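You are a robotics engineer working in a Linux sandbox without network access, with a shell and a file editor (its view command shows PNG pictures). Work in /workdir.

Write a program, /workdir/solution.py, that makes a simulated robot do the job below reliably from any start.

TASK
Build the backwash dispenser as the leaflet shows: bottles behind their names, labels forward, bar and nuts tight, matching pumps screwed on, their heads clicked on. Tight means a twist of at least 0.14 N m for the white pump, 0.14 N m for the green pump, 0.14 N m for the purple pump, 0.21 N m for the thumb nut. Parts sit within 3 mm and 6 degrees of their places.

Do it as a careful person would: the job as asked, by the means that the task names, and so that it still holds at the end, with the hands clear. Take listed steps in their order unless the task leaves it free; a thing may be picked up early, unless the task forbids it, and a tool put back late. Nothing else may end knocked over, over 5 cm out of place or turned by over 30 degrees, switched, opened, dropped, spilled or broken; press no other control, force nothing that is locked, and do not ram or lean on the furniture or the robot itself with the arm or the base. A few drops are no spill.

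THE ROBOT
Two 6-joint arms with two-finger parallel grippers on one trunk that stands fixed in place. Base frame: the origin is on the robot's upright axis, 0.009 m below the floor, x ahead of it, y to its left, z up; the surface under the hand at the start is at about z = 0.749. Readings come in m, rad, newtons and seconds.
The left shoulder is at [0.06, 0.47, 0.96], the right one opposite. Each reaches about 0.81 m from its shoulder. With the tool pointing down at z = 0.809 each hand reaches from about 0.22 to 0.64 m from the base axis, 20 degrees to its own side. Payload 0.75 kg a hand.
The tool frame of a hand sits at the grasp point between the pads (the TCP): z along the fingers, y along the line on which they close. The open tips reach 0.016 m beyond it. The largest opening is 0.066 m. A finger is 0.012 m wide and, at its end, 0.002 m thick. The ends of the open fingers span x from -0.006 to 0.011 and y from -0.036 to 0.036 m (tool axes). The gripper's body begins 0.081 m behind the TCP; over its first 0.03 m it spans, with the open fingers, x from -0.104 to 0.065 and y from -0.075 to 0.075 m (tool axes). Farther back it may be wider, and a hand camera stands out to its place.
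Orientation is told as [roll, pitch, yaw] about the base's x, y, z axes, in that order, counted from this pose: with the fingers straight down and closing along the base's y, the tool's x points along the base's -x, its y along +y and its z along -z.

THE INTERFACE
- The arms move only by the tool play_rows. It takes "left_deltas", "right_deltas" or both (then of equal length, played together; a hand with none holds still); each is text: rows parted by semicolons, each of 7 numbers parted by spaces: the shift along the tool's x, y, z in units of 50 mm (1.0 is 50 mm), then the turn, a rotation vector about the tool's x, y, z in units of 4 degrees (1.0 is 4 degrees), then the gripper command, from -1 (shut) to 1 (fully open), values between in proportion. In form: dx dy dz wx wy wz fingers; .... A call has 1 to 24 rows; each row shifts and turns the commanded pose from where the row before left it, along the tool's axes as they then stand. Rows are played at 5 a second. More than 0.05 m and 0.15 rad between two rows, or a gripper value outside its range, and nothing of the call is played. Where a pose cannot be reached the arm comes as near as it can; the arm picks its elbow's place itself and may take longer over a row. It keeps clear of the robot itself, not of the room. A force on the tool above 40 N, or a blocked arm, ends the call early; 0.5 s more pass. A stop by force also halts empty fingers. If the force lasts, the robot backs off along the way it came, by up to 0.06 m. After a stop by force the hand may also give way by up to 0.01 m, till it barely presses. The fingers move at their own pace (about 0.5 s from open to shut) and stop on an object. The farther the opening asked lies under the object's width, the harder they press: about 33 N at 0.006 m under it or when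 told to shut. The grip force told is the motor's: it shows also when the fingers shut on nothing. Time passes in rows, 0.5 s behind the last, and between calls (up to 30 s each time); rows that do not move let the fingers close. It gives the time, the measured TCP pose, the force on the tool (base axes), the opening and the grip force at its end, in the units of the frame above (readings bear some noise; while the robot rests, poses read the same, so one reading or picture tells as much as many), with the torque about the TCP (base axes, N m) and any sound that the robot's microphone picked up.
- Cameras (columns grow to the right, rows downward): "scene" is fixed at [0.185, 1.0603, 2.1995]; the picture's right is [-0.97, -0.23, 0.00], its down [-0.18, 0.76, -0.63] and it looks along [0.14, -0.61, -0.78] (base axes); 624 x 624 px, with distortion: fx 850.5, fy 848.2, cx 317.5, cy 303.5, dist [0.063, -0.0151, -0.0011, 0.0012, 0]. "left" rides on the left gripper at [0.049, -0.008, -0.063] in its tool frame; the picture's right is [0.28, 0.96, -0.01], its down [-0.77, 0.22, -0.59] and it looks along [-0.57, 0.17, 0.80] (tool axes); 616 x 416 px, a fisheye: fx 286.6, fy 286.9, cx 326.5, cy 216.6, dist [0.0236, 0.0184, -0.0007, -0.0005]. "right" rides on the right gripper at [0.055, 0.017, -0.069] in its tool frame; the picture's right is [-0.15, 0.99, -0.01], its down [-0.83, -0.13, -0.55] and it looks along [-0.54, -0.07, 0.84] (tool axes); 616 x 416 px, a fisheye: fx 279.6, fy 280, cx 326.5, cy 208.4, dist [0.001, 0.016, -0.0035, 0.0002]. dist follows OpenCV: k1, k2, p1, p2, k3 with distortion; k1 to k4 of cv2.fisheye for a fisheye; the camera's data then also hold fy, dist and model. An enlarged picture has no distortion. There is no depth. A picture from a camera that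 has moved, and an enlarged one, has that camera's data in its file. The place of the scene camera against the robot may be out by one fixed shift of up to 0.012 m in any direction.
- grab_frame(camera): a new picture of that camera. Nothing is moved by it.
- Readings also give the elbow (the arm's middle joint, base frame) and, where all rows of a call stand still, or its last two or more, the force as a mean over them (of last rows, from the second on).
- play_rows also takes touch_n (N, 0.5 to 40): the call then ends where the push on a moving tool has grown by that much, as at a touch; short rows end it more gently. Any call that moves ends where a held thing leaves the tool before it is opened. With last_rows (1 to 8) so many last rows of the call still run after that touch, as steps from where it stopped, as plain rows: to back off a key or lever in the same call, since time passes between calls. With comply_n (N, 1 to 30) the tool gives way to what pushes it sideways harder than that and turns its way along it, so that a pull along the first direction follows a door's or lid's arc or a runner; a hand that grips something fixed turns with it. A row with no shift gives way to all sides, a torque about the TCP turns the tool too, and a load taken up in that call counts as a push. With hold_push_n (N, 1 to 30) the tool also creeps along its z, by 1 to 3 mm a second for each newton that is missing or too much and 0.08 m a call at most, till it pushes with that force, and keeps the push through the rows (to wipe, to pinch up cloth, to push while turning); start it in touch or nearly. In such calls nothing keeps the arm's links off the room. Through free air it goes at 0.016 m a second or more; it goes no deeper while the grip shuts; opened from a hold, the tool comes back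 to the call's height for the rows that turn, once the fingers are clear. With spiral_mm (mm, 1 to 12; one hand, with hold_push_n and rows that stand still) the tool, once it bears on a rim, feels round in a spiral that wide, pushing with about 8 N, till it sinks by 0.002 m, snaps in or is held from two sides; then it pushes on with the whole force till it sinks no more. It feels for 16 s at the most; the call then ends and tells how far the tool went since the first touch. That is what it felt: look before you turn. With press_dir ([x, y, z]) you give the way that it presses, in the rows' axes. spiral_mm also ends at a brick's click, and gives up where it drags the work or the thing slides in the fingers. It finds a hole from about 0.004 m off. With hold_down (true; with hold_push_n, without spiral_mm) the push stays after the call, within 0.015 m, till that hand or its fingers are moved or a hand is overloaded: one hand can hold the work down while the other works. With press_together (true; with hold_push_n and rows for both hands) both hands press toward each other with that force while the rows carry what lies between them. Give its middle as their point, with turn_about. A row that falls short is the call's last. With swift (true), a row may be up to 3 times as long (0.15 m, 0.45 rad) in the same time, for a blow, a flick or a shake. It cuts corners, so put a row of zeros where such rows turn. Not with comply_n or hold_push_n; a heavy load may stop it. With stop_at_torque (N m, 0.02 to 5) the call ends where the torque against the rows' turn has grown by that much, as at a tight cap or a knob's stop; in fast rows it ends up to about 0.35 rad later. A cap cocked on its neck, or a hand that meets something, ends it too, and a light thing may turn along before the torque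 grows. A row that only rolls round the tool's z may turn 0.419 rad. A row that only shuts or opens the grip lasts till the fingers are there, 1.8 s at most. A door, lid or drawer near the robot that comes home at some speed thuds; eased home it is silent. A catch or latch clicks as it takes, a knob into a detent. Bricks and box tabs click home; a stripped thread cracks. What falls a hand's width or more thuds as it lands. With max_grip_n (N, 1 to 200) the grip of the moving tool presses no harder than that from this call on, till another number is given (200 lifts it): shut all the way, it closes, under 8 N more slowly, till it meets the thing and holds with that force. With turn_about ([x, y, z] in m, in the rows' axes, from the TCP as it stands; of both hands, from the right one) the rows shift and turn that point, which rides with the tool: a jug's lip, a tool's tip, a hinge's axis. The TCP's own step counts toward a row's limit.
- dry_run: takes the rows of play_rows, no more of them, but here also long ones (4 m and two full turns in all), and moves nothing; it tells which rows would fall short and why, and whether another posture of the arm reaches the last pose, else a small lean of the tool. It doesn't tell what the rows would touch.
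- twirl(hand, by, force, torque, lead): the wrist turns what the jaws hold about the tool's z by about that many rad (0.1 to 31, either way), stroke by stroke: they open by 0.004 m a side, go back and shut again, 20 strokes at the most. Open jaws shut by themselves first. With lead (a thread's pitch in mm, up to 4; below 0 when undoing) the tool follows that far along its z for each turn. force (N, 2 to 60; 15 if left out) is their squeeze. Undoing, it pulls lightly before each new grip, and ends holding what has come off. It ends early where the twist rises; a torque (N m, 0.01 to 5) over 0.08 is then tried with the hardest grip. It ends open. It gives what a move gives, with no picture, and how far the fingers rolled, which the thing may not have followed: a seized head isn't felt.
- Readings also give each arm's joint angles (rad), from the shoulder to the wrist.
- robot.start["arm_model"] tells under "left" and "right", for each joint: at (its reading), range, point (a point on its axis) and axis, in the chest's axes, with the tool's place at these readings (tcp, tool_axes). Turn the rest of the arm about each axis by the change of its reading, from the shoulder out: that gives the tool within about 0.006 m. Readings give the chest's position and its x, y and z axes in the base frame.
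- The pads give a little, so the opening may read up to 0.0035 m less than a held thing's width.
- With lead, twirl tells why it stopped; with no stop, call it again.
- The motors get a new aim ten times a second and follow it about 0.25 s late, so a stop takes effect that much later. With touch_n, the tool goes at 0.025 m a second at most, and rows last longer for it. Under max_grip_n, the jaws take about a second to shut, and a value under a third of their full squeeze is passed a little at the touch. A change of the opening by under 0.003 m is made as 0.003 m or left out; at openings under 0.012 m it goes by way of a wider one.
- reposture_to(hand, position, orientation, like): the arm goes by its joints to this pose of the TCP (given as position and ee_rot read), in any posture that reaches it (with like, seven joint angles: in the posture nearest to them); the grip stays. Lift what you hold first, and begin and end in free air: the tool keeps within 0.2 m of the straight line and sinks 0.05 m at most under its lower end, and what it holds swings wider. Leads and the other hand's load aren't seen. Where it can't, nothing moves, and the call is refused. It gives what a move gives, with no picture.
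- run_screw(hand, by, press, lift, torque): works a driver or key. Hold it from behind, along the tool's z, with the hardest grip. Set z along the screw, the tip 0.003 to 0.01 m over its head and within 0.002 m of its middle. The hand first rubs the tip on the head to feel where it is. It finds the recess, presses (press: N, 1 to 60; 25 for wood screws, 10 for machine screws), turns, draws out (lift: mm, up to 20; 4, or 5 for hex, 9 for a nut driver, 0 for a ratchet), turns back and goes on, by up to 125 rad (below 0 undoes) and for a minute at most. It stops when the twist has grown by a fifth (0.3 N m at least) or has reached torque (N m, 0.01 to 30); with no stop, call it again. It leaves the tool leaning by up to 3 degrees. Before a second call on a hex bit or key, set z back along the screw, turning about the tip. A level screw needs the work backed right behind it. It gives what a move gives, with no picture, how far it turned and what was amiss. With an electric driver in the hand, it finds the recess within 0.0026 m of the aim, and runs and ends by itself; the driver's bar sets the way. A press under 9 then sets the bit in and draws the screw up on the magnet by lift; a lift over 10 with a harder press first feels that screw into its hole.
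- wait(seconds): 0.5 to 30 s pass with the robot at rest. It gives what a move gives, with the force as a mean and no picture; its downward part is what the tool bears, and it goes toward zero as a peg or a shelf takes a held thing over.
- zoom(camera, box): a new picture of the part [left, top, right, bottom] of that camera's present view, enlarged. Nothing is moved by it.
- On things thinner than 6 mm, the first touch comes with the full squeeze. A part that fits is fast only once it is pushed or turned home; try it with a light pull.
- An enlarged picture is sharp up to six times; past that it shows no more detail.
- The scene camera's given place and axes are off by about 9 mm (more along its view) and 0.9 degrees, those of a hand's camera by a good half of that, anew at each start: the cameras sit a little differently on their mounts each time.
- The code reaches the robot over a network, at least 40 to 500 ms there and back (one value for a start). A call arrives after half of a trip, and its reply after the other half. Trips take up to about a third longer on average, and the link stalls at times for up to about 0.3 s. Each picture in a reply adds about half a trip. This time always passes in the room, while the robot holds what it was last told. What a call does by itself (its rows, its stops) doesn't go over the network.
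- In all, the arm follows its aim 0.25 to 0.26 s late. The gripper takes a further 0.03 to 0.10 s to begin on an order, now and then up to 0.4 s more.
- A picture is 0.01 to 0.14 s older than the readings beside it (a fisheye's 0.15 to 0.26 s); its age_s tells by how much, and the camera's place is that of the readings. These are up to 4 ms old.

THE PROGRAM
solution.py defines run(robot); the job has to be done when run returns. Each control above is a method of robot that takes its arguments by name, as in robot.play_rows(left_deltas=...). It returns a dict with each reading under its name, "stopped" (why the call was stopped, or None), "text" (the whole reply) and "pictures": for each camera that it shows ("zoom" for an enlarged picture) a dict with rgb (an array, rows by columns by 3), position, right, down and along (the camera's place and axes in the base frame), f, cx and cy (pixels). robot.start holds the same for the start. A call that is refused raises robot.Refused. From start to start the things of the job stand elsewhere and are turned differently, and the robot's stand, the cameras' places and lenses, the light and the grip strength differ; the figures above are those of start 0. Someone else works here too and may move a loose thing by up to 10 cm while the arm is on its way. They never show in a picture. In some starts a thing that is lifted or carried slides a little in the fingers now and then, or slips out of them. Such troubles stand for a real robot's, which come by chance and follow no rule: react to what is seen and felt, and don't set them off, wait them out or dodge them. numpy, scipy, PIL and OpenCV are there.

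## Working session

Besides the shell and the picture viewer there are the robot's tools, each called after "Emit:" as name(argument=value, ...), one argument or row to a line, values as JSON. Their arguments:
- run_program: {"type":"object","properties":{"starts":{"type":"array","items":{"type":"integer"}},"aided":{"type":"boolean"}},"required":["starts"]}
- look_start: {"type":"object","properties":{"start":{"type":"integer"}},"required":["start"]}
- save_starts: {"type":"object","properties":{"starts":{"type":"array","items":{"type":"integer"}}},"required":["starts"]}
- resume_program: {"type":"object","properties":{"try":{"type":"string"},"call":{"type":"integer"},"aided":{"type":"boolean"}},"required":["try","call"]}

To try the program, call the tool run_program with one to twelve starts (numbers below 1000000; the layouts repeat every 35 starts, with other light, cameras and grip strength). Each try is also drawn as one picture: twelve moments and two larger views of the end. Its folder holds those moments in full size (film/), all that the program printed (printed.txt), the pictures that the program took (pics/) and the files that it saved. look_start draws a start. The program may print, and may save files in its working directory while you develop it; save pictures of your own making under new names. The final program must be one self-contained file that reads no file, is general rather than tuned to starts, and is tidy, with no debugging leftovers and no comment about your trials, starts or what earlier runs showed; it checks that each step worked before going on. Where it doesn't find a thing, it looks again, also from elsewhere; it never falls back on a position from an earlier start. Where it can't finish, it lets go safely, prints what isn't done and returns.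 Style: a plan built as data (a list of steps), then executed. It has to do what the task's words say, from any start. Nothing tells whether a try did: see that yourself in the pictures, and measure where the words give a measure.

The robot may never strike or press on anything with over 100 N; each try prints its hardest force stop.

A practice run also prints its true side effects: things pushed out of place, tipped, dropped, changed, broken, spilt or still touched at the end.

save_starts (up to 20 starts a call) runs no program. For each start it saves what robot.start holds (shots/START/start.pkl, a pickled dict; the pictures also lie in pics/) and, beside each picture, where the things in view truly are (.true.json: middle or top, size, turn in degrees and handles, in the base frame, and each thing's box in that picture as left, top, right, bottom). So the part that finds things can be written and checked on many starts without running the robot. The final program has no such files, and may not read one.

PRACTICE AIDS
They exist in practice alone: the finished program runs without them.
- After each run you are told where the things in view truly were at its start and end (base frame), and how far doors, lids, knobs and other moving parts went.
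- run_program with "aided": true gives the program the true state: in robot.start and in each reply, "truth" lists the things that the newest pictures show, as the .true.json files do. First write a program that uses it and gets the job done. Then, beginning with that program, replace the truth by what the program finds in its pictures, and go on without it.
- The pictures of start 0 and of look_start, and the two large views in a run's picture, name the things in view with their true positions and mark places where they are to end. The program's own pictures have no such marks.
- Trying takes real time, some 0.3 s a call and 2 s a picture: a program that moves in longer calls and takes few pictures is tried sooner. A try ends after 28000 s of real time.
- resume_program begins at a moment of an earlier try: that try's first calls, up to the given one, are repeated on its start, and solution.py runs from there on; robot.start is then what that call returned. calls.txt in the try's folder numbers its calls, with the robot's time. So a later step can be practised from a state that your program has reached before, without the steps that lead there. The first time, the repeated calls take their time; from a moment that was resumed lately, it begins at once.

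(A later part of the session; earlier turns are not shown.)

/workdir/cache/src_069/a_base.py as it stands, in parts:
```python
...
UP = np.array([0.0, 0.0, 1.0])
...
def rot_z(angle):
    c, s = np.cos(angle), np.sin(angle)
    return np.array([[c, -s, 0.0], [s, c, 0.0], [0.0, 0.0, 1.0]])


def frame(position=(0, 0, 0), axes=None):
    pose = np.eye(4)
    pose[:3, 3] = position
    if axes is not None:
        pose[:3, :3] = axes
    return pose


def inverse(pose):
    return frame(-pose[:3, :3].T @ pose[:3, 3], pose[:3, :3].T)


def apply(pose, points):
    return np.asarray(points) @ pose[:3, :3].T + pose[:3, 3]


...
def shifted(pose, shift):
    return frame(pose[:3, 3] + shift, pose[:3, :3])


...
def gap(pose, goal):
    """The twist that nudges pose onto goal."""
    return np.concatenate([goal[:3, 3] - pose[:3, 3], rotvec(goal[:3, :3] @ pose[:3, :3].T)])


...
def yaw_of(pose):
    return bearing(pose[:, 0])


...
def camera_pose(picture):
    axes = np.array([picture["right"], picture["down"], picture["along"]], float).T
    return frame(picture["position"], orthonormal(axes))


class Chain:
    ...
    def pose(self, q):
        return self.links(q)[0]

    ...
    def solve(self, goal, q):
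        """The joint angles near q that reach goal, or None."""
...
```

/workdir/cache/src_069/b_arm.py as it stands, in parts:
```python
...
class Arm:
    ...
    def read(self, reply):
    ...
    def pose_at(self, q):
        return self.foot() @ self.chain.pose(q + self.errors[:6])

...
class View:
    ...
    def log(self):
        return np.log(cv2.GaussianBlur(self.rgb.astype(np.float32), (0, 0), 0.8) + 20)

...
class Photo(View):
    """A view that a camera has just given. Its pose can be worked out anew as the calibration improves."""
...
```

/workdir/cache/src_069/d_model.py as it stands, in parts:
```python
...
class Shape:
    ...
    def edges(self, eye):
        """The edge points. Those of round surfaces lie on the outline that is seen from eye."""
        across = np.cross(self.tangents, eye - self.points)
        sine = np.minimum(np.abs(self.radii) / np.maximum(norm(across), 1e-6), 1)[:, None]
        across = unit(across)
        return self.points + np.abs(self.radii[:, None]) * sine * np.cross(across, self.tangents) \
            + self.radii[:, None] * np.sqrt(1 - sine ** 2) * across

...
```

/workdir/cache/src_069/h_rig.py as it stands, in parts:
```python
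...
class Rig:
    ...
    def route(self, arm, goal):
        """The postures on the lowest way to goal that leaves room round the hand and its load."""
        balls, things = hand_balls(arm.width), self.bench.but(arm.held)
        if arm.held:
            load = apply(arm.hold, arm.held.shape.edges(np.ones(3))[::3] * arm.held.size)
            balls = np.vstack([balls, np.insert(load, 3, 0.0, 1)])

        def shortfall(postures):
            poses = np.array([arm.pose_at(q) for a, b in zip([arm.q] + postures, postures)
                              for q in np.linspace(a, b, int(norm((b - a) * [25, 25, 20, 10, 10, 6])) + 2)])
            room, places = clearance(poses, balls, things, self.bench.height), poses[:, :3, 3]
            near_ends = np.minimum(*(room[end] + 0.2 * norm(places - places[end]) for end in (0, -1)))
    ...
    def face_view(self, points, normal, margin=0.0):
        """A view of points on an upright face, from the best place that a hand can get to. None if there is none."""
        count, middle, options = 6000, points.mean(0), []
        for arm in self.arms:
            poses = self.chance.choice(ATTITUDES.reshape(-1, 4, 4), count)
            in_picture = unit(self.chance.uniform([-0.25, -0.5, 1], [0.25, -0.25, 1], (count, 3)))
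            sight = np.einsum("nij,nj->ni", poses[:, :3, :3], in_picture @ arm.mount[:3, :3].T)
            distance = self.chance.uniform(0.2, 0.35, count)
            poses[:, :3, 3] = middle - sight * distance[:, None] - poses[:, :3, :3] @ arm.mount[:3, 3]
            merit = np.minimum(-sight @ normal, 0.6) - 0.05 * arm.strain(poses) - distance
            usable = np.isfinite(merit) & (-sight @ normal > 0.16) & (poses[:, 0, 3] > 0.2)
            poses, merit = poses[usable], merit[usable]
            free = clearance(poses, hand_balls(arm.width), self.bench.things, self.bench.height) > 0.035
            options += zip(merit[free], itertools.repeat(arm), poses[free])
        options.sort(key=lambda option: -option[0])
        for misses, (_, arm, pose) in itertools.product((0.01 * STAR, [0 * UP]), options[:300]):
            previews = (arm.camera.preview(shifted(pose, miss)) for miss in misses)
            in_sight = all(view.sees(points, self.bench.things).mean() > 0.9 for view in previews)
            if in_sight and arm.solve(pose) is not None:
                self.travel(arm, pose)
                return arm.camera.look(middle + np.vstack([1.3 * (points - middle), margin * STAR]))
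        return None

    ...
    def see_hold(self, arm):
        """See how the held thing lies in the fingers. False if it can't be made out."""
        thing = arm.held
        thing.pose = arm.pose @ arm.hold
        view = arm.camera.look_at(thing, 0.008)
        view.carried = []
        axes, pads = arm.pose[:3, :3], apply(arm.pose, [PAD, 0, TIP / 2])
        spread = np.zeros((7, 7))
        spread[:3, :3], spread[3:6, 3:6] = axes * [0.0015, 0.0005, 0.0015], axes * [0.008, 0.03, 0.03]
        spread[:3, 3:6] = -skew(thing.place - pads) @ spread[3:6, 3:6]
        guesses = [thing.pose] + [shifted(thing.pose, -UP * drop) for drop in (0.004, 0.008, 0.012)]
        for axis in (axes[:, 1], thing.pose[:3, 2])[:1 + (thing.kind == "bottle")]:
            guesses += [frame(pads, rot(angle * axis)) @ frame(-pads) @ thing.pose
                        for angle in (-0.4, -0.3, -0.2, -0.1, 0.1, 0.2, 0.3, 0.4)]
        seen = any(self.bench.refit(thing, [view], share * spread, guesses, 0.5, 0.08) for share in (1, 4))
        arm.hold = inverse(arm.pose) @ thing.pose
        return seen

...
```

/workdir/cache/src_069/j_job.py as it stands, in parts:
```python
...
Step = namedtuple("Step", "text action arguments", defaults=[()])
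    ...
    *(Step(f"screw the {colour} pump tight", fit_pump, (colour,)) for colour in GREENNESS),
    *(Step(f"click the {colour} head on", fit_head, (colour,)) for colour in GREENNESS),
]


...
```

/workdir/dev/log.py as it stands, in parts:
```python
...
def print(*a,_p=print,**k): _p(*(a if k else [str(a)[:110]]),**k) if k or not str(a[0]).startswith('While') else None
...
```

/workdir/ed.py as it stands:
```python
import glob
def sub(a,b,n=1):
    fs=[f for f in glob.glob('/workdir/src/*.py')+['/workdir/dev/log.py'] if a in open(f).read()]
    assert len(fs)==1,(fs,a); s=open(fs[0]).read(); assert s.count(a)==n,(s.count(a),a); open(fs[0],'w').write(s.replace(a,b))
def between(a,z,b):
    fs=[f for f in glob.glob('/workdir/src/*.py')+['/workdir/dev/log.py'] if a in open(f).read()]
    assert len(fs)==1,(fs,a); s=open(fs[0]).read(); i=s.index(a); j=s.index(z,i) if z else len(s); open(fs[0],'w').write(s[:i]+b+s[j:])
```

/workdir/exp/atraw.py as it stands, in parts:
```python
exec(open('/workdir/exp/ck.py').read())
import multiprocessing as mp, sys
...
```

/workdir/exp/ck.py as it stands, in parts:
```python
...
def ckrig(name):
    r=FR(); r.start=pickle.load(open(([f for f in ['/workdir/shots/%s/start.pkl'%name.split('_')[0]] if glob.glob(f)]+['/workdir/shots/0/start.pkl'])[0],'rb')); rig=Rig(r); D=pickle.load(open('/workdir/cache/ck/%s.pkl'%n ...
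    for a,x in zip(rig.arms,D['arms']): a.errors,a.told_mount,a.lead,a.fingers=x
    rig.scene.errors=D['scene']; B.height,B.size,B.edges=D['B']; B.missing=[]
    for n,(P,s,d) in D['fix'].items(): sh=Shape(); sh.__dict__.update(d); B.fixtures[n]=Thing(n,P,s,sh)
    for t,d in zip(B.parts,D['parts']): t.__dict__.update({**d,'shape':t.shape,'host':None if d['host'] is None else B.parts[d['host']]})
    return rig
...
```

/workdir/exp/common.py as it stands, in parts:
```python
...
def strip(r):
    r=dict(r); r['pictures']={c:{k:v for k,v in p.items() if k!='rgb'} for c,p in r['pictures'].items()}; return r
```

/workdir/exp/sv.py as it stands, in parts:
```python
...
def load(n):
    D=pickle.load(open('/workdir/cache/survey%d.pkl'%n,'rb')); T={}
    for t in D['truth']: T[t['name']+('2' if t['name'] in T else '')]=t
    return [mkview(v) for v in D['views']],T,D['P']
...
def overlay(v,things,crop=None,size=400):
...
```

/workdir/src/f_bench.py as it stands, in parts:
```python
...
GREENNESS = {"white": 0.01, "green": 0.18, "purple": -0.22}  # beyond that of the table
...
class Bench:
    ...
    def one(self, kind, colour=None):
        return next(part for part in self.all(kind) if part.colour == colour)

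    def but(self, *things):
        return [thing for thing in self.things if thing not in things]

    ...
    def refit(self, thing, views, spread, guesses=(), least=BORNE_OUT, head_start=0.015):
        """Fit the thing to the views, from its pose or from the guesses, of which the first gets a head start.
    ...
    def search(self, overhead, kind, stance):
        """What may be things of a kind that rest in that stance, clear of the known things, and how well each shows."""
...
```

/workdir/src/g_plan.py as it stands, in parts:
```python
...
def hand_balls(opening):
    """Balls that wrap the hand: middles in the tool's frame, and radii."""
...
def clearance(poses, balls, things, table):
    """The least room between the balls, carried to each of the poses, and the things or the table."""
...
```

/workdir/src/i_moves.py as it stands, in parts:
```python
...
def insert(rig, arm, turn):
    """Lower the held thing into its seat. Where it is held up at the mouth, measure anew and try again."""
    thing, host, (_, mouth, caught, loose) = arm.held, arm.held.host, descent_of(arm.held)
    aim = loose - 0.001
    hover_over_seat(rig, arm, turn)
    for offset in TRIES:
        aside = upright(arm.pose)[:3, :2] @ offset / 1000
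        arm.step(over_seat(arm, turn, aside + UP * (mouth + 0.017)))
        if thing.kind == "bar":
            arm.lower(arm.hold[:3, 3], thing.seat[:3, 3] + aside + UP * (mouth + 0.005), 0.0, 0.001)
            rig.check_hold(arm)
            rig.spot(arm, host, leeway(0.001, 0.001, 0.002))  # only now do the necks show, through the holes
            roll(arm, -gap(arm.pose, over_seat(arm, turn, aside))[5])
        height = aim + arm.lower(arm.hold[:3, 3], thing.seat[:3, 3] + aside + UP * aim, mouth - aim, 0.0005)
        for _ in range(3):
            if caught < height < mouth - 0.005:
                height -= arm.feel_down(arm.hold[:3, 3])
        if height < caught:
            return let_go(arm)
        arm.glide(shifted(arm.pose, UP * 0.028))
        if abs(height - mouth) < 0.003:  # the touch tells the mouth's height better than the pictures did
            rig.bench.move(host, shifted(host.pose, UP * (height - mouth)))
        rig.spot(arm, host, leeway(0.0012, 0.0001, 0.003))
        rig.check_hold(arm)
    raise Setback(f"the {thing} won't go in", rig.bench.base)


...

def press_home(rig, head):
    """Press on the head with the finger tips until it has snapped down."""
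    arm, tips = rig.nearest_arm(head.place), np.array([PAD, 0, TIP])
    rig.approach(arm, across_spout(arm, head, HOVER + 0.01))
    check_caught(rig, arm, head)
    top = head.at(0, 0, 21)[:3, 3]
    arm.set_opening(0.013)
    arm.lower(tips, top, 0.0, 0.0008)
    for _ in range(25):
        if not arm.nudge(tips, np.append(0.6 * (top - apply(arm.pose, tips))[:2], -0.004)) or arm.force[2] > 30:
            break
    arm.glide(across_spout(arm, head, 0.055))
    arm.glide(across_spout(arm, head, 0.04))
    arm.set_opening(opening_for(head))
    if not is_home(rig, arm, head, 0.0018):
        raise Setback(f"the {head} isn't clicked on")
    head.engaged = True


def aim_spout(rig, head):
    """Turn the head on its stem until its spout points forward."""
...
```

```bash
cd /workdir && cat > /tmp/t.py <<'E'
exec(open('/workdir/exp/ck.py').read())
import json
rig=ckrig('191_1628.7'); B=rig.bench; arm=rig.arms[1]
J=json.load(open('runs/075_start191/pics/1259_zoom.json'))
tool=camera_pose(J)@inverse(arm.told_mount)
q=arm.solve(tool); q=arm.chain.solve(tool,q); arm.q=q; arm.width=.0217
h=B.one('head','purple'); h.pose=frame([.2984,-.0185,.9198],rot_z(np.radians(139.9)))
arm.held=h; arm.hold=inverse(arm.pose)@h.pose; print(arm.hold[:3,3]*1e3,q)
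arm.q=arm.solve(shifted(arm.pose,UP*.03),arm.q)
goal=shifted(frame([.4344,-.4502,.7447],rot_z(np.radians(-75.5)))@inverse(arm.hold),UP*.035)
R=rig.route(arm,goal); print(len(R),np.round(arm.q,2),np.round(R,2))
balls=hand_balls(arm.width); load=np.insert(apply(arm.hold,h.shape.edges(np.ones(3))[::3]*h.size),3,0.,1)
w=B.one('head','white'); print(w.place*1e3,w in B.things)
for q in np.linspace(arm.q,R[0],24):
    P=arm.pose_at(q)[None]; print(P[0,:3,3]*1e3,'%.0f'%np.degrees(yaw_of(P[0])),'hand %.0f load %.0f all %.0f'%(clearance(P,balls,[w],0)[0]*1e3,clearance(P,load,[w],0)[0]*1e3,1e3*clearance(P,np.vstack([balls,load]),B.but(h),B.height)[0]))
E
python3 /tmp/t.py
```

```text
[ 3.  -0.9 12.5] [ 1.1  0.5  1.3 -0.   1.2 -0.2]
3 [ 1.1  0.5  1.2 -0.   1.3 -0.2] [[ 1.1  0.5  1.2 -0.   1.3 -0.2]
 [ 0.1  0.2  1.8 -0.1  1.2  2.5]
 [ 0.1  0.4  1.9 -0.1  0.8  2.6]]
[ 411.  -114.3  886.2] True
[298.  -16.7 962.5] -107 hand 50 load 98 all 50
[298.  -16.7 962.5] -107 hand 50 load 98 all 50
[298.  -16.7 962.5] -107 hand 50 load 98 all 50
[298.  -16.7 962.5] -107 hand 50 load 98 all 50
[298.  -16.7 962.5] -107 hand 50 load 98 all 50
[298.  -16.7 962.5] -107 hand 50 load 98 all 50
[298.  -16.7 962.5] -107 hand 50 load 98 all 50
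[298.  -16.7 962.5] -107 hand 50 load 98 all 50
[298.  -16.7 962.5] -107 hand 50 load 98 all 50
[298.  -16.7 962.5] -107 hand 50 load 98 all 50
[298.  -16.7 962.5] -107 hand 50 load 98 all 50
[298.  -16.7 962.5] -107 hand 50 load 98 all 50
[298.  -16.7 962.5] -107 hand 50 load 98 all 50
[298.  -16.7 962.5] -107 hand 50 load 98 all 50
[298.  -16.7 962.5] -107 hand 50 load 98 all 50
[298.  -16.7 962.5] -107 hand 50 load 98 all 50
[298.  -16.7 962.5] -107 hand 50 load 98 all 50
[298.  -16.7 962.5] -107 hand 50 load 98 all 50
[298.  -16.7 962.5] -107 hand 50 load 98 all 50
[298.  -16.7 962.5] -107 hand 50 load 98 all 50
[298.  -16.7 962.5] -107 hand 50 load 98 all 50
[298.  -16.7 962.5] -107 hand 50 load 98 all 50
[298.  -16.7 962.5] -107 hand 50 load 98 all 50
[298.  -16.7 962.5] -107 hand 50 load 98 all 50
```

```bash
cd /workdir && sed -i 's/np.linspace(arm.q,R\[0\],24)/np.linspace(R[0],R[1],20)[:12]/' /tmp/t.py && python3 /tmp/t.py; python3 - <<'E'
import numpy as np
np.set_printoptions(precision=3,suppress=True,linewidth=200)
R=np.load('/workdir/runs/075_start191/raw.npy')
for r in R:
    if 1257<=r[0]<=1263: print(int(r[0]),r[2:8],r[14:20],r[20:])
E
```

```text
[ 3.  -0.9 12.5] [ 1.1  0.5  1.3 -0.   1.2 -0.2]
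3 [ 1.1  0.5  1.2 -0.   1.3 -0.2] [[ 1.1  0.5  1.2 -0.   1.3 -0.2]
 [ 0.1  0.2  1.8 -0.1  1.2  2.5]
 [ 0.1  0.4  1.9 -0.1  0.8  2.6]]
[ 411.  -114.3  886.2] True
[298.  -16.7 962.5] -107 hand 50 load 98 all 50
[319.  -35.7 960.8] -119 hand 50 load 98 all 43
[338.6 -55.7 959.1] -130 hand 50 load 81 all 36
[356.7 -76.7 957.3] -141 hand 50 load 58 all 35
[373.4 -98.4 955.5] -153 hand 37 load 42 all 35
[ 388.5 -120.9  953.8] -164 hand 33 load 35 all 33
[ 402.  -144.1  951.9] -175 hand 30 load 35 all 30
[ 413.9 -167.7  950.1] 173 hand 38 load 45 all 38
[ 424.3 -191.7  948.3] 162 hand 50 load 63 all 50
[ 433.  -216.   946.4] 151 hand 50 load 85 all 50
[ 440.  -240.5  944.5] 139 hand 50 load 98 all 50
[ 445.5 -265.1  942.6] 128 hand 50 load 98 all 50
1257 [ 1.081  0.393  1.461  0.031  0.986 -0.316] [ 0.001 -0.032 -0.045 -0.001  0.068  0.005] [-0.3 -0.6 -5.2]
1260 [ 1.081  0.377  1.428  0.032  1.037 -0.318] [-0.    -0.017 -0.033  0.001  0.051 -0.001] [-0.4 -2.  -5.2]
1261 [ 1.084  0.372  1.391  0.018  1.079 -0.3  ] [ 0.003 -0.005 -0.036 -0.014  0.042  0.017] [ 0.2 -1.1 -5.5]
1263 [ 0.152  0.51   1.808 -0.164  1.019  2.608] [-0.933  0.138  0.416 -0.182 -0.06   2.909] [3.3 1.4 3.1]
```

```bash
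cd /workdir && cat > /tmp/t.py <<'E'
exec(open('/workdir/exp/ck.py').read())
rig=ckrig('191_1628.7'); B=rig.bench; arm=rig.arms[1]
arm.q=np.array([1.081,.393,1.461,.031,.986,-.316]); arm.width=.0217
h=B.one('head','purple'); h.pose=frame([.2984,-.0185,.9198],rot_z(np.radians(139.9)))
arm.held=h; arm.hold=inverse(arm.pose)@h.pose; print(arm.hold[:3,3]*1e3, arm.pose[:3,3]*1e3)
arm.q=np.array([1.084,.372,1.391,.018,1.079,-.3]); print(arm.pose[:3,3]*1e3)
q1=np.array([0.152,.51,1.808,-.164,1.019,2.608])
balls=hand_balls(arm.width); load=np.insert(apply(arm.hold,h.shape.edges(np.ones(3))[::3]*h.size),3,0.,1)
w=B.one('head','white'); print(w.place*1e3,w in B.things, len(rig.route(arm,arm.pose_at(q1))))
for q in np.linspace(arm.q,q1,30)[:14]:
    P=arm.pose_at(q)[None]; print(P[0,:3,3]*1e3,'%.0f'%np.degrees(yaw_of(P[0])),'hand %.0f load %.0f all %.0f'%(clearance(P,balls,[w],0)[0]*1e3,clearance(P,load,[w],0)[0]*1e3,1e3*clearance(P,np.vstack([balls,load]),B.but(h),B.height)[0]))
E
python3 /tmp/t.py; grep -n "def distance" -A14 src/d_model.py
```

```text
[ 5.  -0.  19.4] [298.2 -18.8 939.8]
[298.7 -18.6 969.7]
[ 411.  -114.3  886.2] True 3
[298.7 -18.6 969.7] -105 hand 50 load 98 all 50
[312.4 -29.8 962.3] -113 hand 50 load 98 all 48
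[325.6 -41.5 954.9] -121 hand 50 load 95 all 33
[338.3 -53.7 947.7] -128 hand 50 load 76 all 22
[350.3 -66.4 940.6] -136 hand 50 load 57 all 14
[361.8 -79.5 933.5] -143 hand 36 load 40 all 8
[372.6 -93.  926.5] -151 hand 18 load 20 all 7
[ 382.8 -106.9  919.7] -158 hand 5 load 4 all 4
[ 392.3 -121.2  912.9] -166 hand 4 load 0 all 0
[ 401.2 -135.7  906.2] -173 hand -2 load 0 all -2
[ 409.4 -150.5  899.6] 180 hand 2 load 12 all 2
[ 416.9 -165.6  893.2] 172 hand 15 load 28 all 15
[ 423.7 -180.9  886.8] 165 hand 27 load 46 all 18
[ 429.8 -196.4  880.5] 158 hand 40 load 62 all 19
96:    def distance(self, points):
97-        """How far each point is from the nearest solid, counted up to 0.1 m."""
98-        corners = np.vstack(self.hulls)
99-        near = np.all((points > corners.min(0) - 0.1) & (points < corners.max(0) + 0.1), -1)
100-        distances, points = np.full(near.shape, 0.1), points[near]
101-        outside = [np.maximum(low - points, points - high) for low, high in self.boxes]
102-        outside += [np.stack([norm(points[:, :2] - [x, 0]) - radius, bottom - points[:, 2], points[:, 2] - top], 1)
103-                    for x, radius, bottom, top in self.rods]
104-        distances[near] = np.min([norm(np.maximum(d, 0)) for d in outside], axis=0, initial=0.1)
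105-        return distances
106-
107-
108-PITCH, POST, BAR_SEAT, STUD_TOP = 75.0, 138.0, 103.0, 121.0  # on the base, in millimetres
109-
110-
--
247:    def distance(self, points):
248-        return self.shape.distance(self.inner(points)) * self.size
```

```bash
cd /workdir && sed -n 165,239p src/f_bench.py; sed -n 302,447p src/f_bench.py
```

```text
    if clearness(best) > 1.2 * clearness(head.pose) + 1:
        head.pose = best


def name_plates(base, side):
    """Points on the three name plates, were they on that side (-1: front, 1: back) of the base."""
    return np.array([base.outer(np.array([[slot * PITCH + x, side * 36.1, z] for x in range(-28, 29, 4)
                                          for z in (18, 22, 26)]) / 1000) for slot in (-1, 0, 1)])


def colours_of_names(base, side, view, things):
    """The colours of the name plates on that side of the base, along its x. None if none show there."""
    values = [np.median(greenness(plate, view, things)) for plate in name_plates(base, side)]
    if not np.diff(np.sort(values)).min() > 0.06:
        return None
    return [sorted(GREENNESS, key=GREENNESS.get)[rank] for rank in np.argsort(np.argsort(values))]


def normal_of(points):
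    return np.linalg.svd(points - points.mean(0), full_matrices=False)[2][2]


def in_one_plane(points):
    """The largest set of the points that lies in one plane."""
    chance = np.random.default_rng(0)
    trios = (chance.choice(points, 3, replace=False) for _ in range(300))
    return max((points[np.abs((points - trio[0]) @ normal_of(trio)) < 0.005] for trio in trios), key=len)


class Bench:
    """The table and all that is known to stand on it."""

    def __init__(self):
        self.height, self.size = 0.74, 1.0
        self.edges = np.zeros((0, 3))  # a place (x, y, 1) times a row is its distance in from an edge of the table
        robot = Shape().box([-600, -130, 812], [600, 360, 842]).rod(-470, 70, 842, 1000).rod(470, 70, 842, 1000)
        self.fixtures = {"robot": Thing("robot", frame([0.06, 0, 0], rot_z(np.pi / 2)), shape=robot)}
        self.parts = [Thing(kind) for kind in ("base", "bar", "stud", "stud", "nut", "nut")]
        self.parts += [Thing(kind, colour=colour) for kind in PAINTED_RING for colour in GREENNESS]
        self.base = self.one("base")
        for part in self.parts[1:]:
            host = {"pump": "bottle", "head": "pump"}.get(part.kind)
            part.host = self.one(host, part.colour) if host else self.base
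        for stud, nut, along in zip(self.all("stud"), self.all("nut"), (-POST, POST)):
            stud.along, stud.mounted, nut.host = along, True, stud
        self.missing = [part for part in self.parts if not part.mounted]

    @property
    def things(self):
        unplaced = self.missing + (self.riders(self.base) if self.base in self.missing else [])
        return [*self.fixtures.values(), *(part for part in self.parts if part not in unplaced)]

    @property
    def is_known(self):
        return all(part.pose is not None for part in self.parts)

    def all(self, kind):
        return [part for part in self.parts if part.kind == kind]

    def one(self, kind, colour=None):
        return next(part for part in self.all(kind) if part.colour == colour)

    def but(self, *things):
        return [thing for thing in self.things if thing not in things]

    def riders(self, thing):
        """All that is mounted on the thing, or on what is mounted on it."""
        direct = [part for part in self.parts if part.mounted and part.host is thing]
        return direct + [rider for part in direct for rider in self.riders(part)]

    def move(self, thing, pose):
        for rider in self.riders(thing):
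            rider.pose = pose @ inverse(thing.pose) @ rider.pose
        thing.pose = pose

        ring, values = thing.outer(Shape().circle(0, *PAINTED_RING[thing.kind], 12).points), [0.0]
        for view in views:
            if len(table := greenness(self.places(0.03), view, self.things)) > 10:
                values.extend(greenness(ring, view, self.things) - np.median(table))
        return min(GREENNESS, key=lambda colour: abs(GREENNESS[colour] - np.median(values)))

    def search_at(self, part, views, place, hints):
        """The part as it best fits at that place, however it lies, and how well it shows.

        The best fits so far are varied again and again.
        """
        views = [view for view in views if view.sees(place + 0.02 * STAR).any()]
        stain, chance, found = Stain(self, views, part), np.random.default_rng(0), []
        poses = [hint.pose for hint in (*hints, part) if norm(hint.middle - place) < 0.02] + stain.poses(place, 16)
        while len(found) < 60 and (poses or found[0][0] > 0.3):
            thing = copy.copy(part)
            thing.pose = poses.pop(0) if poses else varied(found[chance.integers(3)][1], chance)
            if part.kind == "bar" and thing.pose[2, 2] < 0:  # its two faces are alike
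                thing.pose = thing.at(0, 0, 6) @ frame(axes=rot([np.pi, 0, 0]))
            fit(thing, views, free_play(thing), self.things)
            support = fit(thing, views, 0.35 * free_play(thing), self.things)
            if part.kind == "head" and support > max([0.4] + [merit - 0.15 for merit, _ in found]):
                face_spout_forward(thing, views, self.things)
                support = fit(thing, views, leeway(0.001, 0.001, 0.03, 0.03), self.things)
            paint = 1 if self.rests_plainly(thing, views, support) else stain.under(thing.pose[None])[0]
            found.append((self.in_sight(thing, views) * support - self.overlap(thing) + min(paint - 0.05, 0), thing))
            found.sort(key=lambda entry: -entry[0])
            if found[0][0] > 0.78:
                break
        return found[0]

    def rests_plainly(self, thing, views, support):
        """Whether the thing rests on the table and has the right outline and hue, however pale it looks."""
        rests = abs(thing.bottom - self.height) < 0.004 and (thing.colour or not thing.has_fallen)
        return rests and support > 0.9 * KINDS[thing.kind].shows and self.colour_of(thing, views) == thing.colour

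    def overlap(self, thing):
        """About what share of the thing would be inside the table or inside other things."""
        solids = self.but(self.fixtures["rest"], thing.host if thing.is_over_seat else None)
        inside = np.any([solid.distance(thing.outer(thing.shape.points)) == 0 for solid in solids], 0)
        return inside.mean() + 15 * max(self.height - 0.004 - thing.bottom, 0)

    def in_sight(self, thing, views):
        """Whether the views add up to at least one full view of the thing."""
        return sum(view.sees(thing.outer(thing.shape.points), self.things).mean() for view in views) > 1

    def waiting(self, kind):
        return frame(UP * KINDS[kind].waits_at * self.size / 1000)

    def find_standing(self, overhead, kinds, strictness):
        """Find missing parts that stand as laid out. Of several kinds that fit in one place, the best seen wins."""
        sightings = [sighting for kind in kinds if any(part.kind == kind for part in self.missing)
                     for sighting in self.search(overhead, kind, self.waiting(kind))]
        for support, found in sorted(sightings, key=lambda sighting: -sighting[0]):
            wanted = [part for part in self.missing if (part.kind, part.colour) == (found.kind, found.colour)]
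            if wanted and support > strictness * KINDS[found.kind].shows and self.has_room_for(found):
                self.enter(wanted[0], found)

    def hints_at(self, part, overhead):
        """What on the table looks somewhat like the part, standing or lying, the likeliest first."""
        kind = KINDS[part.kind]
        stances = [self.waiting(part.kind)] + [resting(part.kind, self.size, *fall) for fall in kind.falls]
        sightings = [sighting for stance in stances for sighting in self.search(overhead, part.kind, stance)]
        return [found for support, found in sorted(sightings, key=lambda sighting: -sighting[0])
                if support > 0.75 * kind.shows and found.colour == part.colour]

    def confirm(self, views, parts, strictness):
        """See which of these parts, as far as they are loose, are still about where they were last seen."""
        for part in parts:
            if part.pose is not None and not part.mounted and not part.is_over_seat:
                least = strictness * KINDS[part.kind].shows if part in self.missing else BORNE_OUT
                spread = leeway(0.008, 0.001, 0.05) if part is self.base else leeway(0.002, 0.001, 0.02)
                self.missing = [other for other in self.missing if other is not part]
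                if not self.refit(part, views, spread, least=least):
                    self.lose(part)

    def lose(self, *parts):
        """Note that these parts have to be looked for. One that is fast on the base is wherever the base is."""
        for part in (self.base if part.engaged else part for part in parts):
            if part not in self.missing:
                part.mounted = False
                self.missing.append(part)

    def enter(self, part, found):
        """Note where a part was found. The first sight of some parts also tells of what they stand on."""
        first_sight = part.pose is None
        if first_sight:
            part.pose, part.size = found.pose, found.size
        if first_sight and part is self.base:
            self.height, self.size = part.place[2], part.size
            for stud in self.all("stud"):
                stud.pose, stud.size = stud.seat, part.size
        if first_sight and part.kind == "bar":
            self.fixtures["rest"] = Thing("rest", part.at(0, 0, -12), self.size, Shape().rod(0, 58, 0, 10))
        if "stand" not in self.fixtures and all(pump.pose is not None for pump in self.all("pump")):
            feet = np.array([pump.at(0, 0, -100)[:3, 3] for pump in self.all("pump")])
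            shape = Shape().box([-95, -22, 0], [95, 22, 99]).box([-95, -30, 0], [95, 30, 8])
            pose = frame(feet.mean(0), rot_z(bearing(feet[0] - feet[1])))
            self.fixtures["stand"] = Thing("stand", pose, self.size, shape)
        if (period := KINDS[part.kind].period) and not found.has_fallen:  # of turns that look alike, take the least
            turn = yaw_of(part.pose) - yaw_of(found.pose)
            found.pose = found.pose @ frame(axes=rot_z(turn - wrap(turn, period)))
        self.move(part, found.pose)
        self.missing.remove(part)
        part.prints = np.zeros(4)

    def find_leaflet(self, points):
        """The leaflet bears most of the feature points: it is the slab that they span."""
        points = points[(points[:, 2] > self.height + 0.02) & (norm(points[:, :2]) < 1.2)]
        points = in_one_plane(points)
        normal = normal_of(points) * -np.sign(normal_of(points)[0])
        across = unit(np.cross(UP, normal))
        pose = frame(points.mean(0), np.c_[across, np.cross(normal, across), normal])
        low, high = np.percentile(apply(inverse(pose), points) * 1000, [0.5, 99.5], axis=0)
        blank = max(25, 420 - (high - low)[0])
        shape = Shape().box(low - [blank, 200, 120], high + [blank, 25, 0])
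        self.fixtures["leaflet"] = Thing("leaflet", pose, shape=shape)

    def find_edges(self, overhead):
        """The table's near edge is the clearest long line with all things behind it. Its sides are square to that."""
        edges = overhead.edges(self.height) * (overhead.places[..., 0] > 0.2)  # not the robot's own plate
        across, middle = np.float32(np.pad(-edges.real, ((0, 1), (1, 1)))), np.array([0.45, 0.0, 0.0])

        def clearness(angle, offset, span=0.5):
            places = middle + (offset - middle @ heading(angle)) * heading(angle) \
                + np.linspace(-span, span, 100)[:, None] * heading(angle + np.pi / 2)
            cells = (places[:, :2] - Overhead.CORNER)[:, ::-1] / Overhead.CELL
            return np.cos(2 * angle) * sample(across, cells + [1, 0]).mean()

        def offsets(angle):
            return min(part.place @ heading(angle) for part in self.parts) - np.arange(0.02, 0.45, 0.002)

        lines = [(angle, offset) for angle in np.arange(-0.25, 0.25, 0.004) for offset in offsets(angle)]
        inward, near = max(lines, key=lambda line: clearness(*line))
        left = inward + np.pi / 2
        side = max(offsets(left), key=lambda at: clearness(left, at, 0.2) + clearness(left, at + TABLE_WIDTH, 0.2))
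        right_edge = heading(left) - UP * side
        self.edges = np.array([heading(inward) - UP * near, right_edge, UP * TABLE_WIDTH - right_edge])

    def lean(self):
        """The turn about the table's middle that makes it level, going by the feet of the things on it."""
        feet = np.array([thing.at(0, 0, -KINDS[thing.kind].waits_at)[:3, 3] for thing in self.parts
                         if thing.kind in ("base", "bottle", "pump", "head", "nut")])
        middle = feet.mean(0)
        slope = np.linalg.lstsq((feet - middle)[:, :2], (feet - middle)[:, 2], rcond=None)[0]
        return frame(middle, rot([-slope[1], slope[0], 0])) @ frame(-middle), middle[2]
```

```bash
cd /workdir && python3 - <<'E'
import pickle,numpy as np
T=pickle.load(open('runs/075_start193/trail.pkl','rb'))
for n,tr in T:
    if 1246<n<1278: print(n,*['%s %s y%d t%d |'%(t['name'][:6],[round(x*1e3) for x in t['centre']],t['yaw'],t['tilt']) for t in tr if 'head' in t['name'] or 'base' in t['name']])
np.set_printoptions(precision=3,suppress=True,linewidth=200)
R=np.load('/workdir/runs/075_start193/raw.npy')
for r in R:
    if 1264<=r[0]<=1276: print(int(r[0]),r[2:8],r[14:20],r[20:])
E
sed -n 1264,1277p runs/075_start193/calls.txt | tr '\n' ';'; ls cache/ck | grep '^193_' | sort -t_ -k2 -n | tail -2
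```

```text
1247 dispen [321, -17, 793] y108 t0 | white  [352, -79, 879] y107 t1 | green  [330, -14, 879] y108 t2 | purple [460, -418, 747] y-117 t0 |
1253 dispen [321, -17, 793] y108 t0 | white  [352, -79, 879] y107 t1 | green  [330, -14, 879] y108 t2 | purple [460, -418, 747] y-117 t0 |
1267 dispen [321, -17, 793] y108 t0 | white  [352, -79, 879] y107 t1 | green  [330, -14, 879] y108 t2 | purple [461, -418, 778] y-117 t0 |
1271 dispen [321, -17, 793] y108 t0 | white  [352, -79, 879] y107 t1 | green  [330, -14, 879] y108 t2 | purple [285, 97, 936] y115 t3 |
1272 dispen [321, -17, 793] y108 t0 | white  [352, -79, 879] y107 t1 | green  [330, -14, 879] y108 t2 | purple [285, 97, 936] y115 t3 |
1276 dispen [321, -17, 793] y108 t0 | white  [352, -79, 879] y107 t1 | green  [330, -14, 879] y108 t2 | purple [289, 51, 927] y119 t32 |
1277 dispen [321, -17, 793] y108 t0 | white  [352, -79, 879] y107 t1 | green  [330, -14, 879] y108 t2 | purple [289, 51, 927] y119 t32 |
1265 [-0.007  0.722  1.55   0.271  1.218 -2.635] [-0.002 -0.026  0.007 -0.005  0.025  0.006] [10.5 -0.4 -4.6]
1266 [-0.007  0.687  1.539  0.272  1.262 -2.625] [-0.    -0.035 -0.011  0.001  0.044  0.011] [-2.3  0.5 -5.7]
1268 [-0.007  0.438  1.356  0.269  1.68  -2.524] [ 0.    -0.249 -0.183 -0.003  0.418  0.101] [-1.7  0.6 -5.6]
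1269 [ 1.335  0.776  0.791 -0.41   1.414  1.203] [ 1.342  0.339 -0.565 -0.679 -0.265  3.727] [ -4.1 -17.2  -2.2]
1270 [ 1.328  0.811  0.763 -0.391  1.37   1.22 ] [-0.007  0.034 -0.027  0.019 -0.044  0.017] [-0.8 -1.5  1.6]
1273 [ 1.381  0.668  1.147 -0.677  1.15   1.408] [ 0.053 -0.142  0.384 -0.286 -0.22   0.188] [ 3.8 16.7 -0.8]
1274 [ 1.427  0.587  1.44  -1.052  1.047  1.697] [ 0.045 -0.082  0.293 -0.375 -0.103  0.288] [ 1.2 13.2 -1.7]
1275 [ 1.433  0.585  1.433 -1.044  1.047  1.686] [ 0.006 -0.001 -0.006  0.008  0.    -0.01 ] [ -1.1 -11.2  -0.5]
1264 2316.0 s play_rows;1265 2317.7 s play_rows;1266 2319.5 s play_rows;1267 2320.0 s zoom;1268 2323.1 s play_rows;1269 2328.9 s play_rows;1270 2331.3 s play_rows;1271 2331.8 s zoom;1272 2332.8 s zoom;1273 2335.6 s play_rows;1274 2337.6 s play_rows;1275 2339.1 s play_rows;1276 2339.6 s zoom;1277 2340.6 s zoom;193_2144.5.pkl
193_2283.0.pkl
```

```bash
cd /workdir && cat > exp/holds.py <<'E'
import re,glob,sys,numpy as np,collections
S=collections.defaultdict(list); big=[]
def nums(s): return np.array([float(x) for x in re.findall(r'-?\d+\.?\d*(?:e[-+]\d+)?',s)])
for r in sys.argv[1:]:
  for f in sorted(glob.glob('runs/%s_start*/log.txt'%r)):
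    held=None; name=None; pend=[]
    for l in open(f):
        m=re.search(r' pick (.*?) (left|right)',l)
        if m: name=m.group(1); held=None; pend=[]
        elif ' grasp' in l and name: held,name=name,None
        elif 'seated' in l or 'STEP' in l or 'look_for' in l: held=None; pend=[]
        elif ' lower' in l or 'EXC' in l:
            for k,s,g,l2 in pend:
                S[k].append(s)
                if np.abs(g[:3]).max()>3.5 or np.abs(g[3:]).max()>150 or s<.55: big.append((f.split('/')[1][:3]+f.split('start')[1][:-8].rjust(4),l2[:175]))
            pend=[]
        m=held and re.search(r'fit#\d+ %s (\S+).*?\[(.*?)\]'%held,l)
        if m: pend.append((held.split()[-1],float(m.group(1)),nums(m.group(2)),re.sub(' +',' ',l.strip())))
for k,v in S.items(): print(k,len(v),np.percentile(v,[0,1,5,25,50,95]).round(2))
for b in big[-45:]: print(*b)
E
python3 exp/holds.py '06[0-8]' 075
```

```text
nut 250 [0.62 0.66 0.75 0.81 0.84 0.91]
head 268 [0.48 0.63 0.71 0.77 0.8  0.89]
bottle 295 [0.68 0.7  0.73 0.77 0.8  0.89]
bar 165 [0.77 0.8  0.81 0.85 0.87 0.9 ]
pump 236 [0.54 0.63 0.66 0.71 0.74 0.8 ]
061 162 94/198 fit#3 bar 0.87 [ 0.4 -0.1 -5.9 -0.2 -0.2 7.7] [372.9 273.5 769.5] y-134.8 t0.9 T[375 272 775] y-135 t1
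067 166 673/1077 fit#73 nut 0.83 ALT2(0.25) [ 0.2 0.5 -10.2 -0.8 -4.8 1. ] [ 353.3 -269.2 753.2] y0.2 t0.2 T[ 358 -270 761] y113 t0
067 168 712/1111 fit#84 nut 0.83 [-0.2 -0.4 -5.9 5.3 -3.2 0.8] [339.1 75.5 906.3] y-92.6 t0.8 T[337 72 912] y170 t1
067 169 331/580 fit#26 green bottle 0.90 [-1.4 -1.1 -6.1 -9.7 11.1 7.9] [428.4 114.1 895.8] y117.6 t0.8 T[433 118 957] y117 t1
067 176 243/384 fit#13 white bottle 0.72 ALT2(0.70) [ 2.5 -1.1 -5.7 -9.7 -20.6 -6.4] [449.6 -55.1 775.6] y-45.5 t2.0 T[447 -55 835] y-45 t2
067 177 543/868 fit#55 bar 0.87 [ 0.5 0.4 -4.2 50.5 4.3 4.8] [242.3 9.9 918.1] y-87.2 t2.5 T[239 9 921] y93 t3
067 177 615/959 fit#69 nut 0.92 ALT2(0.90) [ 0.3 0.1 -3.9 4.7 -5.9 0. ] [ 396.1 -222. 903.3] y2.3 t0.4 T[ 392 -224 909] y-66 t1
075 190 581/828 fit#58 bar 0.85 ALT1(0.84) [ 0.1 -0. -4.6 -2. -0.4 3.7] [269.1 77.8 911.3] y-83.5 t0.1 T[269 80 915] y97 t0
075 190 896/1307 fit#97 white pump 0.54 [ -0. -0.5 0. 4.3 -33.3 6.3] [677.9 -83.9 947.7] y0.2 t1.9 T[678 -82 922] y-4 t0
075 192 183/332 fit#15 bar 0.89 [ -0.5 0.1 -4. -35.5 44.5 4.1] [498.8 400.2 786.9] y-142.1 t2.9 T[494 406 788] y39 t3
075 193 1272/2331 fit#163 purple head 0.48 ALT11(0.22) NO [ -5.2 -1. -0.2 -80.9 417.9 3.4] [270.1 91.4 917.3] y106.8 t24.0 T[285 97 936] y115 t3
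075 193 1272/2331 fit#164 purple head 0.63 ALT11(0.25) [ 6.6 1.9 -5.4 -16.6 490. -100.9] [281.9 94.3 912.1] y99.9 t27.8 T[285 97 936] y115 t3
075 194 773/1068 fit#86 nut 0.81 ALT7(0.79) [ 0.5 0.9 -3.6 20.3 -9.5 1.6] [328.4 100. 914.5] y164.2 t1.6 T[328 99 920] y83 t1
075 199 305/463 fit#25 green bottle 0.86 [ 1.3 -2.6 -5. -20.5 -9.3 -5.8] [281.8 -97.3 900.5] y-41.1 t2.0 T[ 277 -100 961] y-42 t2
075 199 445/658 fit#43 bar 0.85 [-0.4 0. -4.6 38.4 44.1 -1.8] [272.6 -37.3 910.6] y-41.1 t3.2 T[269 -42 914] y138 t3
075 199 1193/1743 fit#141 green head 0.84 ALT6(0.61) [ 1.9 0.7 5.2 65. -189.3 -18.2] [367. 12.9 942. ] y-42.8 t11.0 T[355 -1 950] y-45 t8
075 201 613/905 fit#77 nut 0.82 ALT1(0.77) [ -0.4 1.4 -5.1 -6.6 22.1 -14.4] [ 273.7 -167.6 765.2] y-54.1 t60.4 T[ 271 -172 770] y86 t61
```

```bash
cd /workdir && W=190 N=30 ./lg 075 199 1165 1200; python3 - <<'E'
import pickle,numpy as np
np.set_printoptions(precision=3,suppress=True,linewidth=200)
R=np.load('/workdir/runs/075_start199/raw.npy')
for r in R:
    if 1183<=r[0]<=1193: print(int(r[0]),r[2:8],r[14:20],r[20:])
E
ls cache/ck | grep '^199_' | sort -t_ -k2 -n | tail -3
cat > /tmp/t.py <<'E'
exec(open('/workdir/exp/ck.py').read())
rig=ckrig('193_2283.0'); B=rig.bench; arm=rig.arms[1]
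arm.q=np.array([-0.007,0.687,1.539,0.272,1.262,-2.625]); arm.width=.0204
h=B.one('head','purple'); h.pose=frame([.4676,-.4229,.7673],rot_z(np.radians(-118)))
arm.held=h; arm.hold=inverse(arm.pose)@h.pose
q0=np.array([-0.007,0.438,1.356,0.269,1.68,-2.524]); q1=np.array([1.335,0.776,0.791,-0.41,1.414,1.203])
balls=hand_balls(arm.width); load=np.insert(apply(arm.hold,h.shape.edges(np.ones(3))[::3]*h.size),3,0.,1)
for q in np.linspace(q0,q1,24):
    P=arm.pose_at(q)[None]; c=[(clearance(P,load,[t],0)[0],str(t)) for t in B.but(h)]; print((P[0]@arm.hold)[:3,3]*1e3,'%.0f %s'%(min(c)[0]*1e3,min(c)[1]))
E
python3 /tmp/t.py
```

```text
1166 fit#134 white pump 0.82 [0.2 0.2 -0.2 0. 0. 0.] [320.3 25.9 858.4] y-41.1 t0.0 T[317 20 831] y-49 t0
1167 fit#135 white head 0.86 [0.6 -0.2 0.6 26.2 -7.1 -42.8] [320.1 25.1 883.7] y-41.8 t1.1 T[310 12 895] y-42 t2
1167 fit#136 white head 0.86 [0. 0. -0. 3.7 -1.9 -0.3] [320.1 25.2 883.7] y-41.8 t0.8 T[310 12 895] y-42 t2
1167 seated white head True [-0.2 -0.7 -1. -14.3 2.5 -11.6]
1167 STEP 14 click the green head on cpu67
1167 pick green head right lean 0.3 cost 0.8 r 0.29->0.55 to [378.3 -24.8 885.7] y-41.1 t0.0
1173 fit#137 green head 0.73 [-0.9 1.5 -0.6 0. 0. -38.1] [294.7 -305.1 736.3] y-103.8 t0.0 T[278 -309 746] y-105 t0
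1173 fit#138 green head 0.73 [-0. -0. -0. 0. 0. -2.] [294.7 -305.1 736.3] y-103.9 t0.0 T[278 -309 746] y-105 t0
1185 lower m12.0 1.1/21.5 0.7/18.5 0.5/17.5 0.0/14.2 0.7/12.3 0.6/12.1 0.2/10.1 0.4/8.7 0.9/5.4 0.5/2.4 0.7/0.5 2.2/-0.3 F [1.3 3.1 2.8]
1186 grasp w23.4 g33 [296.7 -304.3 759.2] T[279 -307 746] y-104 t0
1189 fit#139 green head 0.76 ALT7(0.73) [0.8 -0.9 0.4 -47.4 -31.9 40.3] [296.4 -305.7 767.4] y-101.9 t3.4 T[279 -308 777] y-105 t0
1192 fit#140 green pump 0.68 [-0.8 -0.4 0.1 0. 0. 0.] [377.5 -25.2 859.5] y-41.1 t0.0 T[375 -32 831] y78 t0
1193 fit#141 green head 0.84 ALT6(0.61) [1.9 0.7 5.2 65. -189.3 -18.2] [367. 12.9 942.] y-42.8 t11.0 T[355 -1 950] y-45 t8
1197 fit#142 green pump 0.68 [0.6 -0.3 -0.9 0. 0. -0.] [378.1 -25.5 858.6] y-41.1 t0.0 T[375 -32 831] y78 t0
1197 fit#143 green pump 0.72 [0. -0. 0. 0. 0. 0.] [378.1 -25.6 858.6] y-41.1 t0.0 T[375 -32 831] y78 t0
1198 fit#144 green head 0.76 [-0.3 -0.2 0.1 0.9 -7.4 -2.3] [376.8 -26. 923.1] y-41.1 t0.3 T[367 -40 932] y-44 t3
1183 [ 0.814  0.337  2.377 -0.684  0.568  2.094] [ 0.001  0.012 -0.003 -0.009 -0.006  0.014] [-3.1 -4.4  3.7]
1184 [ 0.816  0.344  2.375 -0.689  0.564  2.103] [ 0.003  0.007 -0.002 -0.005 -0.004  0.009] [-3.  -2.7  4.7]
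1185 [ 0.813  0.346  2.377 -0.71   0.549  2.119] [-0.003  0.002  0.002 -0.021 -0.016  0.016] [1.3 3.1 2.8]
1187 [ 0.814  0.301  2.381 -0.658  0.581  2.061] [ 0.    -0.045  0.004  0.052  0.032 -0.058] [ 5.6  5.  -6. ]
1188 [ 0.814  0.236  2.379 -0.608  0.64   2.003] [ 0.    -0.065 -0.003  0.05   0.059 -0.058] [-2.5 -1.3 -5.5]
1190 [ 0.815 -0.023  2.309 -0.437  0.935  1.778] [ 0.001 -0.259 -0.069  0.171  0.295 -0.225] [-1.  -0.3 -5.2]
1191 [ 1.065  0.659  0.948 -0.218  1.388  0.71 ] [ 0.25   0.682 -1.362  0.219  0.453 -1.068] [-5.6 -8.6 -2.1]
199_1595.4.pkl
199_1705.2.pkl
199_1802.8.pkl
[ 467.5 -421.   936. ] 92 bar
[ 472.  -404.1  933.6] 92 bar
[ 475.7 -386.3  931.4] 92 bar
[ 478.6 -367.8  929.6] 92 bar
[ 480.6 -348.5  928. ] 92 bar
[ 481.7 -328.5  926.7] 92 bar
[ 481.7 -307.8  925.5] 92 bar
[ 480.6 -286.4  924.6] 92 bar
[ 478.3 -264.3  923.8] 92 bar
[ 474.7 -241.8  923.2] 92 bar
[ 469.9 -218.7  922.7] 92 bar
[ 463.6 -195.3  922.3] 92 bar
[ 456.  -171.5  922. ] 92 bar
[ 446.9 -147.6  921.8] 92 bar
[ 436.4 -123.5  921.7] 79 white head
[424.3 -99.4 921.8] 60 white head
[410.7 -75.4 922. ] 47 white head
[395.6 -51.6 922.3] 46 white head
[378.9 -28.2 922.8] 43 green head
[360.6  -5.2 923.6] 37 green head
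[340.8  17.2 924.5] 44 green head
[319.4  38.8 925.7] 55 green head
[296.5  59.7 927.2] 57 purple pump
[272.1  79.5 929. ] 65 purple pump
```

```bash
cd /workdir && cat > /tmp/e.py <<'E'
from ed import *
sub('''        guesses = [thing.pose] + [shifted(thing.pose, -UP * drop) for drop in (0.004, 0.008, 0.012)]
''','''        guesses = [shifted(thing.pose, UP * rise / 1000) for rise in (0, -4, -8, -12, 4, 8)]
''')
sub('''        seen = any(self.bench.refit(thing, [view], share * spread, guesses, 0.5, 0.08) for share in (1, 4))
''','''        slid = [shifted(guess, axes[:, 0] * aside / 1000) for guess in guesses[:6] for aside in (-8, -4, 4, 8)]
        searches = [(spread, guesses, 0.65), (spread, guesses + slid, 0.55), (4 * spread, guesses + slid, 0.5)]
        seen = any(self.bench.refit(thing, [view], *search, head_start=0.08) for search in searches)
''')
sub('''        balls, things = hand_balls(arm.width), self.bench.but(arm.held)
''','''        balls, things = hand_balls(arm.width), [thing for thing in self.bench.obstacles if thing is not arm.held]
''')
sub('''hand_balls(arm.width), self.bench.things, self.bench.height) > 0.035''','''hand_balls(arm.width), self.bench.obstacles, self.bench.height) > 0.035''')
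sub('''    @property
    def is_known(self):''','''    @property
    def obstacles(self):
        """All things, the missing ones where they were last seen."""
        return [*self.fixtures.values(), *(part for part in self.parts if part.pose is not None)]

    @property
    def is_known(self):''')
sub('''        if abs(height - mouth) < 0.003:  # the touch''','''        if -0.003 < height - mouth < 0.006:  # the touch''')
sub('''    press_home(rig, head)
    aim_spout(rig, head)
''','''    press_home(rig, head)


def turn_head(rig, colour):
    aim_spout(rig, rig.bench.one("head", colour))
''')
sub('''fit_head, (colour,)) for colour in GREENNESS),
''','''fit_head, (colour,)) for colour in GREENNESS),
    *(Step(f"point the {colour} spout forward", turn_head, (colour,)) for colour in GREENNESS),
''')
E
PYTHONPATH=. python3 /tmp/e.py
cat > /tmp/t.py <<'E'
exec(open('/workdir/exp/ck.py').read())
import json
from PIL import Image
rig=ckrig('193_2283.0'); B=rig.bench; arm=rig.arms[1]
arm.q=np.array([-0.007,0.687,1.539,0.272,1.262,-2.625]); arm.width=.0204
h=B.one('head','purple'); h.pose=frame([.4676,-.4229,.7673],rot_z(np.radians(-118)))
arm.held=h; arm.hold=inverse(arm.pose)@h.pose
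ims=[]
for n,q in ((1267,arm.q),(1272,np.array([1.328,0.811,0.763,-0.391,1.37,1.22]))):
    arm.q=q
    J=json.load(open('runs/075_start193/pics/%d_zoom.json'%n)); J['rgb']=np.array(Image.open('runs/075_start193/pics/%d_zoom.png'%n).convert('RGB'))
    arm.camera.look_at=lambda *a:Photo(arm.camera,J)
    _f=fit; S=[]
    def fit(*a): s=_f(*a); S.append(s); return s
    P=arm.pose@arm.hold; t0=time.process_time(); print(rig.see_hold(arm),gap(P,h.pose)*1e3,'%.1fs'%(time.process_time()-t0),np.round(np.array(S)*100).astype(int)); fit=_f
    v=Photo(arm.camera,J); v.carried=[]; ims.append(overlay(v,[h]))
cv2.imwrite('/tmp/a.png',np.hstack(ims))
E
python3 /tmp/t.py
```

```text
Traceback (most recent call last):
  File "/tmp/t.py", line 11, in <module>
    J=json.load(open('runs/075_start193/pics/%d_zoom.json'%n)); J['rgb']=np.array(Image.open('runs/075_start193/pics/%d_zoom.png'%n).convert('RGB'))
                ~~~~^^^^^^^^^^^^^^^^^^^^^^^^^^^^^^^^^^^^^^^^^
FileNotFoundError: [Errno 2] No such file or directory: 'runs/075_start193/pics/1267_zoom.json'
```

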